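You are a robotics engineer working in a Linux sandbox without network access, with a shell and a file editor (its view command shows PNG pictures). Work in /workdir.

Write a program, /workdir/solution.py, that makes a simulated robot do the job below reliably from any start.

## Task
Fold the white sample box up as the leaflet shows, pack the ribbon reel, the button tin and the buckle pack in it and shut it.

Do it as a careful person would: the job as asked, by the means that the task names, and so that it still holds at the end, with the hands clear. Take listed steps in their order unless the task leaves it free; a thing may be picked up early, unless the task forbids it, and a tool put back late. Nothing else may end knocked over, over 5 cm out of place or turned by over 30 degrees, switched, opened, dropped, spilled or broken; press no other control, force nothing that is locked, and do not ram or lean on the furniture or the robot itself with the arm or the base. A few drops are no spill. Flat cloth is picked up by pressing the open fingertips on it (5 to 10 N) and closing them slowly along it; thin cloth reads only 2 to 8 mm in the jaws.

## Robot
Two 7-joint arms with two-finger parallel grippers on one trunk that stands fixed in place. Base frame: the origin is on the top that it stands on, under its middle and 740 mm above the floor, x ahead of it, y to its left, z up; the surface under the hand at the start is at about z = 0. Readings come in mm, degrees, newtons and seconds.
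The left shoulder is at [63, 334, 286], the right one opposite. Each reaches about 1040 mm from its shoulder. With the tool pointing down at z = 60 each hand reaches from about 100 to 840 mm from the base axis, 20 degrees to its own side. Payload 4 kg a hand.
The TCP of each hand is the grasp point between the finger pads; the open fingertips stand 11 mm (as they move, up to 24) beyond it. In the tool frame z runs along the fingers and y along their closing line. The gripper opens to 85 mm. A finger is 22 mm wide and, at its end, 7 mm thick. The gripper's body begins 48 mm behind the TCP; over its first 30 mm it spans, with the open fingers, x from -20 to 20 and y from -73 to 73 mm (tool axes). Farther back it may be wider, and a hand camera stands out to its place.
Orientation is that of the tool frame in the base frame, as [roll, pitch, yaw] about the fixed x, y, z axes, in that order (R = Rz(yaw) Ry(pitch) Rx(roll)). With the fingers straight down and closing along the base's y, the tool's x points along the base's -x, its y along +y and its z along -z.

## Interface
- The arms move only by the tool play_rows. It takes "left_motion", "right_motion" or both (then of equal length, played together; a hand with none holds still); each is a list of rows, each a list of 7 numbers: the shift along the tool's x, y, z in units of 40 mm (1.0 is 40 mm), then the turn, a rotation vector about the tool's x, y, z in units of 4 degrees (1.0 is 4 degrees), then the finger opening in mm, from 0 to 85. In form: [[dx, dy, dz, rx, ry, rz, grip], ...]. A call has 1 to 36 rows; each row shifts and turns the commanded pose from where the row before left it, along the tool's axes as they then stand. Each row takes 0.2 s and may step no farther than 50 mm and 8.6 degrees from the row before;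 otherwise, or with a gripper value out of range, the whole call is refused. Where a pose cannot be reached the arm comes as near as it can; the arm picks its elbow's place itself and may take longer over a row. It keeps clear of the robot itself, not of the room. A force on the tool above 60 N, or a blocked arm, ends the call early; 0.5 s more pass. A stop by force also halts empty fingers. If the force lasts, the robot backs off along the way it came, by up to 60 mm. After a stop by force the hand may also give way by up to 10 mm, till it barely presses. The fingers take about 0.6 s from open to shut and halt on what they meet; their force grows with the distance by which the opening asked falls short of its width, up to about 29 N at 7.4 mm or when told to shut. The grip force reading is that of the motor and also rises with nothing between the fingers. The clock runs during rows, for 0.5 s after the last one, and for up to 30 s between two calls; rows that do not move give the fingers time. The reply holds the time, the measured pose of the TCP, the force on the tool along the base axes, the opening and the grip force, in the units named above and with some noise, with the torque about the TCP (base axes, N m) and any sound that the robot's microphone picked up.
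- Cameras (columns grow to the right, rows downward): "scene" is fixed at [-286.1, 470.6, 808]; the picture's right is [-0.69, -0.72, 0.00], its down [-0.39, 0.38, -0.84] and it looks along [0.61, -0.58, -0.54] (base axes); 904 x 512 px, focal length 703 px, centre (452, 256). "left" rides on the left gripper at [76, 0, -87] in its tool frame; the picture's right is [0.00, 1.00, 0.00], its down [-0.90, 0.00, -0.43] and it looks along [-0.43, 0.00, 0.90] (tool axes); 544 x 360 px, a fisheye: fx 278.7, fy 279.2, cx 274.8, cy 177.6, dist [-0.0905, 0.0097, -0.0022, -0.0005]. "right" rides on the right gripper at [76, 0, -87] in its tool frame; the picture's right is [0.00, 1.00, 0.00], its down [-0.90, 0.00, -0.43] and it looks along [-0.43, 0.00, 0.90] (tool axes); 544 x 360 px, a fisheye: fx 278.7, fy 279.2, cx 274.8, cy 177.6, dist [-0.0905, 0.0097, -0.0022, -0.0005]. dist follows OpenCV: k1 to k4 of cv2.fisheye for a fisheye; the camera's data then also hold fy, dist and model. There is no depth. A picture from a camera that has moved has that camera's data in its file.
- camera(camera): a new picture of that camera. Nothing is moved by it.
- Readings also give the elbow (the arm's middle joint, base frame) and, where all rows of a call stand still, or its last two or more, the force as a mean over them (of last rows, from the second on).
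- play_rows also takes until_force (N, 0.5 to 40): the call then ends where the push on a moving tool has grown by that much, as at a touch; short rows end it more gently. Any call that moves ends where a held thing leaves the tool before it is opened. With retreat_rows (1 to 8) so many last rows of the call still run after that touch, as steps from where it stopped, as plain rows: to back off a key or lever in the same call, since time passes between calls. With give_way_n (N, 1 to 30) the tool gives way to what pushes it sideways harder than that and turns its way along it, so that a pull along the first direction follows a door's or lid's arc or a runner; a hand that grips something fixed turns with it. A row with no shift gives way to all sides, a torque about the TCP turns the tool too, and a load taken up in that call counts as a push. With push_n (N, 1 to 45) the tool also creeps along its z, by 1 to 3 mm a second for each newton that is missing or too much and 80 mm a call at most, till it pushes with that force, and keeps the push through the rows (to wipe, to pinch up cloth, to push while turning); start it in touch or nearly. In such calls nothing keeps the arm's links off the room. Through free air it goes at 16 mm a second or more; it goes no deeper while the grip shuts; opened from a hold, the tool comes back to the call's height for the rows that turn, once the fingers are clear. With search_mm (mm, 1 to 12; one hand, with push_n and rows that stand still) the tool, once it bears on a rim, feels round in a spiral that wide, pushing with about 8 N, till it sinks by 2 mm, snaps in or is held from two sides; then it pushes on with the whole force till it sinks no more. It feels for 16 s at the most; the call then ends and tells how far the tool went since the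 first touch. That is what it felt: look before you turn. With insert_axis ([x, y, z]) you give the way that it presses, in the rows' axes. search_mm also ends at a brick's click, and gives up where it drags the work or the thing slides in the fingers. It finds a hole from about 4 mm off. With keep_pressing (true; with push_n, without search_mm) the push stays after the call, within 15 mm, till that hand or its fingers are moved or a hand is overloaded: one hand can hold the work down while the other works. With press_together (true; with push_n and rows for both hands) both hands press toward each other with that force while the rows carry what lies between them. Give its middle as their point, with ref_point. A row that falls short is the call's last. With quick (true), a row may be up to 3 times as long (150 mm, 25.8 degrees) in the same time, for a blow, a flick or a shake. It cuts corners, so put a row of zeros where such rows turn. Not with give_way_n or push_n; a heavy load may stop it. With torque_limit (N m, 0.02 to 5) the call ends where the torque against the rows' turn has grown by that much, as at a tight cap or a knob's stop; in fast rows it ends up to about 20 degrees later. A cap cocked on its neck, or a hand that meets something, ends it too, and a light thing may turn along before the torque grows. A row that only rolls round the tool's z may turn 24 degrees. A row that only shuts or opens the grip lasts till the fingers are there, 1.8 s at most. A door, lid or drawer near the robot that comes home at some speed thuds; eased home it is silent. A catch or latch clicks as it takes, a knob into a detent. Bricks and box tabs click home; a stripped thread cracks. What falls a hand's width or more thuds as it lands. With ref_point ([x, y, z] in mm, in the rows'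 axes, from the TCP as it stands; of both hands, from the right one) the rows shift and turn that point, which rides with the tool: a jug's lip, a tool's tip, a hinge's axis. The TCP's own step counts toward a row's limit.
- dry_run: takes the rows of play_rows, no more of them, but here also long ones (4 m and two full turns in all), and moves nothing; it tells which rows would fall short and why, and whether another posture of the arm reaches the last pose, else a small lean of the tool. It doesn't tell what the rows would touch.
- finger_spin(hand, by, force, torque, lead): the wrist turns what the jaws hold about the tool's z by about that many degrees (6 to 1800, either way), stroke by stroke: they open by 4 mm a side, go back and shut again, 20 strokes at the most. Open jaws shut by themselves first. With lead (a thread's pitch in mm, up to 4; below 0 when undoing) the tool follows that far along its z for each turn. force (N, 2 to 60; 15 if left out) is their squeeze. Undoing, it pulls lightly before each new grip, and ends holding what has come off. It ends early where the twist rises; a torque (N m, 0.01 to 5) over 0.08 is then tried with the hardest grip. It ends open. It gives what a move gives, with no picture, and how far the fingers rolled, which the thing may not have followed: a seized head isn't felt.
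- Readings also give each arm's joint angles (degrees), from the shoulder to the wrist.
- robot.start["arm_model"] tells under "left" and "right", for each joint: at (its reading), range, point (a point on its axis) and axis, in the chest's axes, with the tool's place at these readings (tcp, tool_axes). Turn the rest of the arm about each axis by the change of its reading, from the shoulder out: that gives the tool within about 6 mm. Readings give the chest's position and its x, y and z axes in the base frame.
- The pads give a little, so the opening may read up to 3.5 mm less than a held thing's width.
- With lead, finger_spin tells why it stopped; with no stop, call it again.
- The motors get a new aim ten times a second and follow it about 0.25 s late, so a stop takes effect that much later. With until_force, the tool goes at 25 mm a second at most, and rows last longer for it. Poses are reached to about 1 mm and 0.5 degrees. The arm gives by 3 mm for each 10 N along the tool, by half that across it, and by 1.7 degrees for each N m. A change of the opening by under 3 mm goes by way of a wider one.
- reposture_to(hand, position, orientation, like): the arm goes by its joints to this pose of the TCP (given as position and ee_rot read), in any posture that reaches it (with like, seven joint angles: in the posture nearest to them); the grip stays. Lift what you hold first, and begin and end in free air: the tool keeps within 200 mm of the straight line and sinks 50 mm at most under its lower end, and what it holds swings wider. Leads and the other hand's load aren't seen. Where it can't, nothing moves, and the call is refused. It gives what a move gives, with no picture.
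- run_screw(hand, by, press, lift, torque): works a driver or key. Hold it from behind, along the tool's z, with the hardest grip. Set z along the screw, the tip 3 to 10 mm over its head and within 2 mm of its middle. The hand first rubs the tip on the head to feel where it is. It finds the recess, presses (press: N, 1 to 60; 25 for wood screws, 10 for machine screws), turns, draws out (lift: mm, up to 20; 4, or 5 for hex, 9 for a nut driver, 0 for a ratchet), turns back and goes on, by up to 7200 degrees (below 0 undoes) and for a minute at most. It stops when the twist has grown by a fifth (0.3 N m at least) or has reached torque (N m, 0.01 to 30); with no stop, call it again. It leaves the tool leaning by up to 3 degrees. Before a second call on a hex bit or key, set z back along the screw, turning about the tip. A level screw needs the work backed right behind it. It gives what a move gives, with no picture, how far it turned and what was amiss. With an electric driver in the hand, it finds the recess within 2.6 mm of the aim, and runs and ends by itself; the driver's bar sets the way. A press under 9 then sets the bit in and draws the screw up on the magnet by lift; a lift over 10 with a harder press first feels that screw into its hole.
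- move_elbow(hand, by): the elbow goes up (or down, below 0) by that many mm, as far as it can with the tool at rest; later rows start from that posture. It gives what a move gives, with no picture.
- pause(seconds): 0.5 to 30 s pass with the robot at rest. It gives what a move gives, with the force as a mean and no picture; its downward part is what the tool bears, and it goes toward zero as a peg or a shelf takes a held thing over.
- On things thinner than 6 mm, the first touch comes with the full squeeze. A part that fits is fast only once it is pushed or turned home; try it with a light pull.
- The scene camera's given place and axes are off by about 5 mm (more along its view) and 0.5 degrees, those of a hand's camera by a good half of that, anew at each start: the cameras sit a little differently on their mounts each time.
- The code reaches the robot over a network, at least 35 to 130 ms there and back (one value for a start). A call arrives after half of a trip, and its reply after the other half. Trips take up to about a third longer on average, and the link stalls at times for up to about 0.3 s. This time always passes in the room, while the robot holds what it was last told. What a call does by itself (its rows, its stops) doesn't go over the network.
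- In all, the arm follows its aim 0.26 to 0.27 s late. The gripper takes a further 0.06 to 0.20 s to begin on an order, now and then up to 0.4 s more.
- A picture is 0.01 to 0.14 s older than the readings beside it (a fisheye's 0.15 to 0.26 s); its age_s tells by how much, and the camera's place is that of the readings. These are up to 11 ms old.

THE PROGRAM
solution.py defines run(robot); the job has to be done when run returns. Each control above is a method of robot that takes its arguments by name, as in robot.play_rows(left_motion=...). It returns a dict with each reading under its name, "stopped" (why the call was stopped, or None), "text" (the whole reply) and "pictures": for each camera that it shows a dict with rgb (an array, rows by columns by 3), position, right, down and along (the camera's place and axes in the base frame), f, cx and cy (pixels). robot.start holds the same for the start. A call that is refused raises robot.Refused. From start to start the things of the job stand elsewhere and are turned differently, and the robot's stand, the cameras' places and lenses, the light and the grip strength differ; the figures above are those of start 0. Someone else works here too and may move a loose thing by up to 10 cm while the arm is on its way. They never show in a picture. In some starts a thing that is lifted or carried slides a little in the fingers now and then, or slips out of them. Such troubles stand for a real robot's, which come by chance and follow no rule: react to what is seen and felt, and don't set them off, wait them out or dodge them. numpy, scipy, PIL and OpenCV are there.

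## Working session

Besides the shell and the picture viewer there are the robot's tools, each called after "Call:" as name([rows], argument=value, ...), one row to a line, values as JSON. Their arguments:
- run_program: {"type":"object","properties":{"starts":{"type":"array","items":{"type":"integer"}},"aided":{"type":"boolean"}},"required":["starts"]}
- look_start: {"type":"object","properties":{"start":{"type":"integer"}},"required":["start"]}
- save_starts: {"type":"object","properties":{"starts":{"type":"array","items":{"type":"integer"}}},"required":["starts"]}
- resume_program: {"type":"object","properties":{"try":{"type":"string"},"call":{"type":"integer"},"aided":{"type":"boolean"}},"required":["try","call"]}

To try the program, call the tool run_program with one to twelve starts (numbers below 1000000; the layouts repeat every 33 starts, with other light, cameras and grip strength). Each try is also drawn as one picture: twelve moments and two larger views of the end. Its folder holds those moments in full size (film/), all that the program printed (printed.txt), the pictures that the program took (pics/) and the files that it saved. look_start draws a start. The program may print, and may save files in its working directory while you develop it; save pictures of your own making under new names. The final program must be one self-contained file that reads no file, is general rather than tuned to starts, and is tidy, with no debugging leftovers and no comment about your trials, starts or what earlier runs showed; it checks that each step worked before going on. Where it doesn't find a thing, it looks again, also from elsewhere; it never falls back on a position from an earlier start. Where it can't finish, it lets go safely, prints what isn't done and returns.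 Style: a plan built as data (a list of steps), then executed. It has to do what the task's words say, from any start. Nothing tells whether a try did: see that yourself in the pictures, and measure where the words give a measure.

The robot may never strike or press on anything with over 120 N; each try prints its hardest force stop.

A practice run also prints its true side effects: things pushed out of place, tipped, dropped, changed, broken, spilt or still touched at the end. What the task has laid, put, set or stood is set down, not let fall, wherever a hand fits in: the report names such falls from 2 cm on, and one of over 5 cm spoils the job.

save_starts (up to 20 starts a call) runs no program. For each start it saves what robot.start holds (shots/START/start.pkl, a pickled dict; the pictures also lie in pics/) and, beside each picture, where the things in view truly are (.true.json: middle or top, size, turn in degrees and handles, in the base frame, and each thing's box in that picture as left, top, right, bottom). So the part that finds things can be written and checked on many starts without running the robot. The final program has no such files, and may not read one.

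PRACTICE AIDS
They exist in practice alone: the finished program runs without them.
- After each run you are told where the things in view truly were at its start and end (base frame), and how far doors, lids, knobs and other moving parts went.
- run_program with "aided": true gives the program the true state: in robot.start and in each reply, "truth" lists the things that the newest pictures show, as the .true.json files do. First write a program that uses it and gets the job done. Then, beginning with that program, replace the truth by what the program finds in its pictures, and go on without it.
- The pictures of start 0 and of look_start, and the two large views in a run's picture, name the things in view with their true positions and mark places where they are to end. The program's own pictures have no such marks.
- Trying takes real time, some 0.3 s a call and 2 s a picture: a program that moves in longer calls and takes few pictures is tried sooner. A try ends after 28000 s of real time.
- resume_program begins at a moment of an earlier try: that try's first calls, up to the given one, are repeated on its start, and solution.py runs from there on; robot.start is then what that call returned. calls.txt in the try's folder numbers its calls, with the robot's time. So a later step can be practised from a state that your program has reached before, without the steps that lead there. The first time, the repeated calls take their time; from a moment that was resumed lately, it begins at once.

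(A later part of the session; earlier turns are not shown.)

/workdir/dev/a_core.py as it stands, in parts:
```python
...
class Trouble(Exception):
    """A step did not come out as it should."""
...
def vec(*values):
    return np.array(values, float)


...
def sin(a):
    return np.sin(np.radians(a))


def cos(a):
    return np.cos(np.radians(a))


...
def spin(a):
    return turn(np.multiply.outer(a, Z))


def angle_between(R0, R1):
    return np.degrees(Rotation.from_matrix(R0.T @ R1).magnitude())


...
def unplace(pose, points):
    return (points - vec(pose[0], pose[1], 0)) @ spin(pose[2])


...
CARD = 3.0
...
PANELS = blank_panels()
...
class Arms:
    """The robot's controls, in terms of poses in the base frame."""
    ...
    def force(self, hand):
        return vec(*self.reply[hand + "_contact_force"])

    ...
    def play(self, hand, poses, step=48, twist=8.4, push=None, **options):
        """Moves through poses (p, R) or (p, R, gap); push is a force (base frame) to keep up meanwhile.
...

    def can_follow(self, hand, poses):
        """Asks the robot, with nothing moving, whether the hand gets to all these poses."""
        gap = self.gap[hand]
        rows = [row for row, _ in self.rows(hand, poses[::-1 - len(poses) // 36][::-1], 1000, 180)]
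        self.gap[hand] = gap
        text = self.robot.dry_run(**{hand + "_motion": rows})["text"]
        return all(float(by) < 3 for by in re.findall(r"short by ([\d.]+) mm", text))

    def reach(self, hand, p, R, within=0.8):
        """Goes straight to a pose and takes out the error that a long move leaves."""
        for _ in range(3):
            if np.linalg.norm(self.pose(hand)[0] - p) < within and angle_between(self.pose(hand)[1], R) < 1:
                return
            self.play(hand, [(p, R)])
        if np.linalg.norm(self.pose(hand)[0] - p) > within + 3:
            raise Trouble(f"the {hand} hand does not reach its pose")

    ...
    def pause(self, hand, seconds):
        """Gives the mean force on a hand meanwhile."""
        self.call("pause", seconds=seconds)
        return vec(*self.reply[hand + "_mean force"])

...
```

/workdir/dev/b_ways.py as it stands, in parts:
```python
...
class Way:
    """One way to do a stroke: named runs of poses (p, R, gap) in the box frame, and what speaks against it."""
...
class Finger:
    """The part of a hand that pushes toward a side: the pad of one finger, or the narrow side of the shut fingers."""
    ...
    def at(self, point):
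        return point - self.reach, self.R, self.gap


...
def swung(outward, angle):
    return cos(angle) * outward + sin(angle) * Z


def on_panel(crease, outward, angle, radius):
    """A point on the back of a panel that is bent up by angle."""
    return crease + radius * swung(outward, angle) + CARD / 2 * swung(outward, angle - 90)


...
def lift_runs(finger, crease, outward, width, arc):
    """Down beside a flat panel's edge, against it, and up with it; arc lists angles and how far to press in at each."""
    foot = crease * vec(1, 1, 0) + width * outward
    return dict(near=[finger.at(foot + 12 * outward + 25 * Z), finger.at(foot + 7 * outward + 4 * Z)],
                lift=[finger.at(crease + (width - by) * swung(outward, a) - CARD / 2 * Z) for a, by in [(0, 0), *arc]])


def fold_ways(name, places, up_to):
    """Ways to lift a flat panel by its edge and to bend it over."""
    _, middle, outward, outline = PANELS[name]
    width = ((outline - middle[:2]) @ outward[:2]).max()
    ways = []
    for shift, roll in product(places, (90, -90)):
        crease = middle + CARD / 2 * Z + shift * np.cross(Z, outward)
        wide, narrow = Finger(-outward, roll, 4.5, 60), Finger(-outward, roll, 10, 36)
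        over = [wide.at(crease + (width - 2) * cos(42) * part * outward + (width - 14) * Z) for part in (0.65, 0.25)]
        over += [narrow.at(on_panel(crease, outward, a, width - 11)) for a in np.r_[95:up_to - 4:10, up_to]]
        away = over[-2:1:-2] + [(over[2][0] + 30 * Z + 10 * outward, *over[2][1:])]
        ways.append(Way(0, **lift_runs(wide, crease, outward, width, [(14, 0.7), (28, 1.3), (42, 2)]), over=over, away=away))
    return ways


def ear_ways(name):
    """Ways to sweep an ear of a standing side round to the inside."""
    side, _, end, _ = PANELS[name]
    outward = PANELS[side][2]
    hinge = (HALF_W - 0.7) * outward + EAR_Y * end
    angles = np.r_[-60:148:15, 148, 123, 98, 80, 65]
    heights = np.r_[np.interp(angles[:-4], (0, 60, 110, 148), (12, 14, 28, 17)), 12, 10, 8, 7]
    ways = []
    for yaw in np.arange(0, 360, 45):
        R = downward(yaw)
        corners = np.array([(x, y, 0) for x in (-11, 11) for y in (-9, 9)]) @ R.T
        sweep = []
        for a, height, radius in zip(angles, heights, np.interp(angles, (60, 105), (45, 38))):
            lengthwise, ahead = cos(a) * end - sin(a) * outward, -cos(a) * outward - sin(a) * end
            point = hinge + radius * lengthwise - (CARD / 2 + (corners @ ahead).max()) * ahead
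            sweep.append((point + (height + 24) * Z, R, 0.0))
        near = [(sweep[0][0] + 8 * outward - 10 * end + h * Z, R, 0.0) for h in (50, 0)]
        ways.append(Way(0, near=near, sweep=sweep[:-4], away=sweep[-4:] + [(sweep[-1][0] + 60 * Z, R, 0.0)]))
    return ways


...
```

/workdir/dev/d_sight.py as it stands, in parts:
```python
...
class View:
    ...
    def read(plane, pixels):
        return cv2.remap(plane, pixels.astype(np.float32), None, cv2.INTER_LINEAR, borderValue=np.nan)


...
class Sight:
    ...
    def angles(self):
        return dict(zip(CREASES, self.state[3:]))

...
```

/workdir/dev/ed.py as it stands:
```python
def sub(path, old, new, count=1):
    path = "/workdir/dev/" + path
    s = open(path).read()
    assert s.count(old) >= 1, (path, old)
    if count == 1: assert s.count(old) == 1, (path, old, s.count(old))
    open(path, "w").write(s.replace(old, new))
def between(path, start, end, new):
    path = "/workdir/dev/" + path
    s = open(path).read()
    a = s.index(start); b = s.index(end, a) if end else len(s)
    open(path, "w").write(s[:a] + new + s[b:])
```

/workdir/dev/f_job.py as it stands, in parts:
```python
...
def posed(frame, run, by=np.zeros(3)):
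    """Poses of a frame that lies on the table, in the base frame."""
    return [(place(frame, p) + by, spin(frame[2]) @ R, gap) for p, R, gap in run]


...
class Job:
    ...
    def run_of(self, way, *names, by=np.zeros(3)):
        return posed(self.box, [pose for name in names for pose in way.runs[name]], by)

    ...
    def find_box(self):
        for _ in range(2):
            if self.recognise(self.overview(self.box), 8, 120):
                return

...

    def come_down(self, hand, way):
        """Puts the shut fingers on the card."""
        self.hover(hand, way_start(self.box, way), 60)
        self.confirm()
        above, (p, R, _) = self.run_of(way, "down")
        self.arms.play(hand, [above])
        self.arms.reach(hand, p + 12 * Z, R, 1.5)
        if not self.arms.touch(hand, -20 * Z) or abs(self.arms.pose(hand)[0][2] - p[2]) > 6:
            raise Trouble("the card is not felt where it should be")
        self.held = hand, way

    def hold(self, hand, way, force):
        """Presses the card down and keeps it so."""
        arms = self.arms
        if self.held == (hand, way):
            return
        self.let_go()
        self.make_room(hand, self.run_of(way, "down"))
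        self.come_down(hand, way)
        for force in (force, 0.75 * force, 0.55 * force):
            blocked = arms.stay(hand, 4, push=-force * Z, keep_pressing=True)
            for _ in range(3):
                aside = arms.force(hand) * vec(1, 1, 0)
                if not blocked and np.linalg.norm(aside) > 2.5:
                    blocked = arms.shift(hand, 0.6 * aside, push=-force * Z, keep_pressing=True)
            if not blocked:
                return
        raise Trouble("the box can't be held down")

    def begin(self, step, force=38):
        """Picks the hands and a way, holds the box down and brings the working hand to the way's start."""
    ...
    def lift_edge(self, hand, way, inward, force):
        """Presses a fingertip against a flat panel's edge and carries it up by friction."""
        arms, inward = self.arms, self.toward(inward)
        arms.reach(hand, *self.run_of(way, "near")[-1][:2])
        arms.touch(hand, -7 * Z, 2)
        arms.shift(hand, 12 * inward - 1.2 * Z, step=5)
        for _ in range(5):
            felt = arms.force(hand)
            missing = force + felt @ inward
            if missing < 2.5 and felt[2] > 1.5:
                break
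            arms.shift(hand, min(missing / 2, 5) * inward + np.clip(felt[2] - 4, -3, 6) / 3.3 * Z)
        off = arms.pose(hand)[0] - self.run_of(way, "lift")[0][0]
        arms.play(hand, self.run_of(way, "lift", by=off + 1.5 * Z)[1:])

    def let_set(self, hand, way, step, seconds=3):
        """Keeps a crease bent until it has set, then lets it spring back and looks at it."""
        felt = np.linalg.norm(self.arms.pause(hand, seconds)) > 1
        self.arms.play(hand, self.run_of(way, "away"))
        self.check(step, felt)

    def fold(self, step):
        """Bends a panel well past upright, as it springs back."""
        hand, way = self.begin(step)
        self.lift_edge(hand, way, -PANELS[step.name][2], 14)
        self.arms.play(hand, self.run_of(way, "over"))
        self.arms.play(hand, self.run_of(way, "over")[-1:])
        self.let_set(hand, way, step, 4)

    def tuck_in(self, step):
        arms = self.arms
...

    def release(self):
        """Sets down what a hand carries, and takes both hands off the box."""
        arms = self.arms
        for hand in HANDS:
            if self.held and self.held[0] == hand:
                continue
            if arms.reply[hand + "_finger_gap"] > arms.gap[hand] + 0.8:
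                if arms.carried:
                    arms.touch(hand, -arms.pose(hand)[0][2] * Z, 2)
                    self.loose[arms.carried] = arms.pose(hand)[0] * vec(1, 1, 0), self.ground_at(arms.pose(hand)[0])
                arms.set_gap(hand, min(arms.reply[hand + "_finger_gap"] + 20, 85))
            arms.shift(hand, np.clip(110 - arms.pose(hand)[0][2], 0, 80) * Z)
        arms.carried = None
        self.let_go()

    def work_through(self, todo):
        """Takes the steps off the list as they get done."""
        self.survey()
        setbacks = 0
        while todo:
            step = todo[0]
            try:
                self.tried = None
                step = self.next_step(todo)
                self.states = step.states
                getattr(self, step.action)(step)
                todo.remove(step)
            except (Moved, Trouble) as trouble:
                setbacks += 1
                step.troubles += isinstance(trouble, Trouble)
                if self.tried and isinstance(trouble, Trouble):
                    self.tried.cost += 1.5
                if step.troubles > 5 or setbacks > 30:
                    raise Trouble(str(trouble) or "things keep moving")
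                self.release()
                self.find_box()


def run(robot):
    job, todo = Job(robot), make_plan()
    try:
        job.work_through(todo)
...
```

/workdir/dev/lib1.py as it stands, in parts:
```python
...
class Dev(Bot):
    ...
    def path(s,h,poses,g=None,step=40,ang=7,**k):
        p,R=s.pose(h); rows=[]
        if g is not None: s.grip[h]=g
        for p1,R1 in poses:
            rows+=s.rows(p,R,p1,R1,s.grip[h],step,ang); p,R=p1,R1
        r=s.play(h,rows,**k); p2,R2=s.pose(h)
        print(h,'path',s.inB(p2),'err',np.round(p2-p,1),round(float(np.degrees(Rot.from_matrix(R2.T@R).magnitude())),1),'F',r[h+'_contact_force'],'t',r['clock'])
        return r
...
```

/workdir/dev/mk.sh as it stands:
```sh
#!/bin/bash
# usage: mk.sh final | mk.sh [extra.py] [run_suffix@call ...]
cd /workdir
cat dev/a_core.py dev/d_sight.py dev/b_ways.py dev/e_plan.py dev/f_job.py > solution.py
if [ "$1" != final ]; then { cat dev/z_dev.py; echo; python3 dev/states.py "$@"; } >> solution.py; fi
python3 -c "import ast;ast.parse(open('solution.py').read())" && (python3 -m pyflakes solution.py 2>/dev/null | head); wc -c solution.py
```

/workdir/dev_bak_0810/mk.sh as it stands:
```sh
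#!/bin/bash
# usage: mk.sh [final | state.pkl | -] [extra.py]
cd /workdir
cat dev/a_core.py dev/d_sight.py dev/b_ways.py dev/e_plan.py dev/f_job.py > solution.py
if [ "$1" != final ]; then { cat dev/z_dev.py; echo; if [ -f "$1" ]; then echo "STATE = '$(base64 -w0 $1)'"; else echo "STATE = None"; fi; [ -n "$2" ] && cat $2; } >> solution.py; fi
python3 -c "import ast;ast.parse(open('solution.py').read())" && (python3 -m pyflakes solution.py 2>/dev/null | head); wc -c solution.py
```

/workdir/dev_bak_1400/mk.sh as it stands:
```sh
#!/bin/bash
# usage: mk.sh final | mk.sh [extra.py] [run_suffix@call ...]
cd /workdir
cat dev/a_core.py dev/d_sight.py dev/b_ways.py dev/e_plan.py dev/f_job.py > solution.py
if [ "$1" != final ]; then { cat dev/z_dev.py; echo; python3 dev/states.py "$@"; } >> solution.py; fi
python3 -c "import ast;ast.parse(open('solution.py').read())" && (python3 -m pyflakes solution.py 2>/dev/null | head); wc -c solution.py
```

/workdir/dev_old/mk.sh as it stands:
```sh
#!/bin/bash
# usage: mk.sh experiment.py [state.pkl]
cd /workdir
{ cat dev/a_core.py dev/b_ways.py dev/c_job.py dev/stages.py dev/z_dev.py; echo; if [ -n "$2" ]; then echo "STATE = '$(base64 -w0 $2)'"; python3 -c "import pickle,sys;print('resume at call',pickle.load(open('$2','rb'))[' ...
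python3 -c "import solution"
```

```bash
cd /workdir; cat > tmp/ed1.py <<'EOF'
import sys; sys.path.insert(0, "/workdir/dev")
from ed import *
between("b_ways.py", "def fold_ways", "def ear_ways", '''def fold_ways(name, places, up_to):
    """Ways to lift a flat panel by its edge, to get under it where it has sprung back to, and to bend it over."""
    _, middle, outward, outline = PANELS[name]
    width = ((outline - middle[:2]) @ outward[:2]).max()
    ways = []
    for shift, roll in product(places, (90, -90)):
        crease = middle + CARD / 2 * Z + shift * np.cross(Z, outward)
        wide, narrow = Finger(-outward, roll, 4.5, 60), Finger(-outward, roll, 10, 36)
        under = [wide.at(crease + (width + 8) * swung(outward, a) + 3 * Z) for a in (42, 20, 0)]
        under += [wide.at(crease + width * cos(a) * outward + max(width * sin(a) - 15, 3) * Z) for a in (24, 34, 46, 60, 80)]
        over = [narrow.at(on_panel(crease, outward, a, width - 11)) for a in np.r_[95:up_to - 4:10, up_to]]
        away = over[-2::-2] + [(over[0][0] + 30 * Z + 10 * outward, *over[0][1:])]
        ways.append(Way(0, **lift_runs(wide, crease, outward, width, [(14, 0.7), (28, 1.3), (42, 2)]),
                        under=under, over=over, away=away))
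    return ways


''')
sub("a_core.py", '''    def can_follow(self''', '''    def move(self, hand, poses, **options):
        """The same, where nothing should stop the hand."""
        if self.play(hand, poses, **options) or np.linalg.norm(self.pose(hand)[0] - poses[-1][0]) > 25:
            raise Trouble(f"the {hand} hand was stopped on its way")

    def can_follow(self''')
sub("a_core.py", '''            self.play(hand, [(p, R)])
        if np''', '''            self.move(hand, [(p, R)])
        if np''')
import re
s = open("/workdir/dev/f_job.py").read()
a, b = s.index("    def come_down"), s.index("    def release")
body = re.sub(r"^(\s+)((?:self\.)?arms)\.play\(((?:(?!until_force).)*)\)$", r"\1\2.move(\3)", s[a:b], flags=re.M)
open("/workdir/dev/f_job.py", "w").write(s[:a] + body + s[b:])
sub("f_job.py", '''            if not blocked:
                return
''', '''            if not blocked:
                return
            way.cost += 1
''')
sub("f_job.py", '''        """Presses a fingertip against a flat panel's edge and carries it up by friction."""''',
 '''        """Presses a fingertip against a flat panel's edge and carries it up by friction.  Gives how far off
        its expected place the edge was."""''')
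sub("f_job.py", '''by=off + 1.5 * Z)[1:])
''', '''by=off + 1.5 * Z)[1:])
        return off * vec(1, 1, 0)
''')
between("f_job.py", '''        hand, way = self.begin(step)
        self.lift_edge(hand, way, -PANELS''', '''        self.let_set(hand, way, step, 4)

    def tuck_in''', '''        hand, way = self.begin(step)
        off = self.lift_edge(hand, way, -PANELS[step.name][2], 14)
        self.arms.pause(hand, 1)
        self.arms.move(hand, self.run_of(way, "under", by=off / 2) + self.run_of(way, "over"))
        self.arms.move(hand, self.run_of(way, "over")[-1:])
''')
sub("f_job.py", '''                self.release()
                self.find_box()
''', '''                self.release()
                self.states = step.states or step.through
                self.find_box()
                if not step.states and self.angles.get(step.name, 0) > 80:
                    self.angles.update(step.result)
                    todo.remove(step)
''')
EOF
python3 tmp/ed1.py; diff dev_bak_1400/f_job.py dev/f_job.py | grep -c move; grep -n "arms.play" dev/f_job.py | cut -c1-140
cat > tmp/exp50.py <<'EOF'

def run(robot):
    arms = Arms(robot); arms.gap.update(left=0.0, right=60.0)
    box = vec(323.3, -7.7, 9.6)
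    p, R = arms.pose("right")
    ways = fold_ways("left side", (0, -40, 40), 161)
    way = min(ways, key=lambda w: np.linalg.norm(posed(box, w.runs["lift"])[-1][0] - p) + angle_between(posed(box, w.runs["lift"])[-1][1], R))
    def tell(tag):
        r = arms.reply
        T = {t["name"].replace("white sample box", "").strip(): t for t in r.get("truth") or []}
        print(tag, unplace(box, vec(*r["right_position"])), arms.force("right") @ spin(box[2]), T.get("left side", {}).get("now"), r["stopped"])
    arms.pause("right", 1)
    for k, pose in enumerate(posed(box, way.runs["under"] + way.runs["over"][:2])):
        stop = arms.play("right", [pose]); tell(k)
EOF
dev/mk.sh tmp/exp50.py
```

```text
24
51:            arms.play(hand, arms.thin_out(hand, [here, up, vec(here[0], radius, height, 0, 0, here[5])]))
54:                arms.play(hand, arms.thin_out(hand, [arms.chart(hand), np.r_[arms.chart(hand)[:5], roll]]))
175:        if arms.play(hand, [(*pose, gap) for pose in route]):
206:                arms.play(hand, route)
221:            self.arms.play(hand, [(p - 45 * R[:, 2], R)])
280:            if arms.play(hand, [at], until_force=5):
288:                stopped = arms.play(hand, poses)
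393:        stopped = arms.play(hand, self.run_of(way, state, "down"), until_force=28)
395:        if stopped or arms.play(hand, self.run_of(way, "pinch"), step=4) or arms.close(hand) > 28:
436:            arms.play(hand, [pose], until_force=10)
439:            arms.play(hand, [pose], until_force=10)
480:        if arms.play(hand, [(p, R)], until_force=4) and arms.pose(hand)[0][2] > p[2] + 4:
106772 solution.py
```

Call:
resume_program(try="064_start50", call=90, aided=true)

```text
start 50: the program ran to its end; ended at 165 s after 11 calls; force stops 0; side effects: trim box is still touched; trim box left side is still touched; picture: runs/067_start50/film.png
truly, at the start (base frame, mm): white sample box middle [267.0, -305.0, 2.0], turned 11.0 degrees; ribbon reel middle [283.0, -792.0, 19.0], turned 32.0 degrees; white sample box inside top [266.0, -304.0, 3.0], turned 11.0 degrees; button tin middle [238.0, -720.0, 18.0], turned 32.0 degrees; buckle pack middle [186.0, -637.0, 18.0], turned 32.0 degrees; white sample box right lid wing middle [335.0, -66.0, 2.0], turned to 0.0 degrees (shut 90.0, open 0.0); white sample box right back ear middle [366.0, -173.0, 2.0], turned to 0.0 degrees (shut 90.0, open 0.0); trimmings board middle [232.0, -712.0, 5.0], turned 32.0 degrees; teal t-shirt middle [-128.0, -804.0, 36.0]; sample basket middle [-120.0, -800.0, 30.0], turned 90.0 degrees; white sample box right side middle [387.0, -283.0, 2.0], turned to 0.0 degrees (shut 90.0, open 0.0); white sample box lid middle [226.0, -90.0, 2.0], turned to 0.0 degrees (shut 90.0, open 0.0); white sample box back wall middle [246.0, -195.0, 2.0], turned to -0.0 degrees (shut 90.0, open 0.0); white sample box left front ear middle [168.0, -439.0, 2.0], turned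 to -0.0 degrees (shut 90.0, open 0.0); white sample box lid flap middle [207.0, 11.0, 2.0], turned to 0.0 degrees (shut 90.0, open 0.0); white sample box inner wall middle [298.0, -472.0, 2.0], turned to -0.0 degrees (shut 90.0, open 0.0)
truly, at the end (base frame, mm): white sample box middle [325.0, -8.0, 1.0], turned 10.0 degrees; ribbon reel middle [283.0, -792.0, 19.0], turned 32.0 degrees; white sample box inside top [325.0, -6.0, 3.0], turned 10.0 degrees; button tin middle [238.0, -720.0, 18.0], turned 32.0 degrees; buckle pack middle [186.0, -637.0, 18.0], turned 32.0 degrees; white sample box right side middle [420.0, 9.0, 27.0], turned to 90.1 degrees (shut 90.0, open 0.0); white sample box left side middle [235.0, -25.0, 27.0], turned to 100.2 degrees (shut 90.0, open 0.0); white sample box left front ear middle [255.0, -135.0, 27.0], turned to 0.2 degrees (shut 90.0, open 0.0); white sample box right back ear middle [421.0, 115.0, 27.0], turned to -42.7 degrees (shut 90.0, open 0.0); white sample box back wall middle [305.0, 102.0, 2.0], turned to 0.2 degrees (shut 90.0, open 0.0); white sample box front wall middle [346.0, -119.0, 2.0], turned to 0.1 degrees (shut 90.0, open 0.0); white sample box right front ear middle [459.0, -90.0, 27.0], turned to -42.7 degrees (shut 90.0, open 0.0); white sample box wall top middle [351.0, -147.0, 2.0], turned to -0.0 degrees (shut 90.0, open 0.0); white sample box left back ear middle [215.0, 85.0, 27.0], turned to 0.4 degrees (shut 90.0, open 0.0); white sample box inner wall middle [356.0, -175.0, 2.0], turned to -0.0 degrees (shut 90.0, open 0.0); white sample box lid middle [286.0, 208.0, 2.0], turned to -0.1 degrees (shut 90.0, open 0.0)
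truly, parts that move: white sample box right lid wing turns from 90 (shut) to 0 (open) degrees: 0 at the start, 0 to 0 on the way, 0 at the end; white sample box right back ear turns from 90 (shut) to 0 (open) degrees: 0 at the start, -42.7 to 0 on the way, -42.7 at the end; white sample box right side turns from 90 (shut) to 0 (open) degrees: 0 at the start, 0 to 90.1 on the way, 90.1 at the end; white sample box lid turns from 90 (shut) to 0 (open) degrees: 0 at the start, -0.1 to 0 on the way, -0.1 at the end; white sample box back wall turns from 90 (shut) to 0 (open) degrees: -0 at the start, -0 to 0.2 on the way, 0.2 at the end; white sample box left front ear turns from 90 (shut) to 0 (open) degrees: -0 at the start, -0 to 0.2 on the way, 0.2 at the end; white sample box lid flap turns from 90 (shut) to 0 (open) degrees: 0 at the start, 0 to 0 on the way, 0 at the end; white sample box inner wall turns from 90 (shut) to 0 (open) degrees: -0 at the start, -0 to -0 on the way, -0 at the end
0 [-106.1  -37.6   65.4] [-0.5 -0.8  0.8] 16.8 None
1 [-123.1  -39.8   46.3] [-0.4 -0.1  0.4] 16.8 None
2 [-128.3  -39.4   25.6] [-0.4  1.3  0.4] 16.8 None
3 [-114.1  -40.9   28.9] [-0.8 -0.5  0.3] 17.5 None
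4 [-111.3  -40.8   34.8] [-4.   0.2  0.7] 24.8 None
5 [-105.6  -40.7   44. ] [-9.3 -1.7  1.8] 37.0 None
6 [-91.3 -38.7  51.8] [-6.7 -0.4  2.7] 59.2 None
7 [-74.6 -39.2  58.6] [-3.7  1.   0.4] 80.0 None
8 [-81.4 -40.9  65.5] [-2.5 -0.7 -1.9] 89.3 None
9 [-73.6 -40.8  66.2] [-4.4  0.2 -1.8] 100.2 None
```

```bash
cd /workdir; dev/mk.sh
```

```text
105989 solution.py
```

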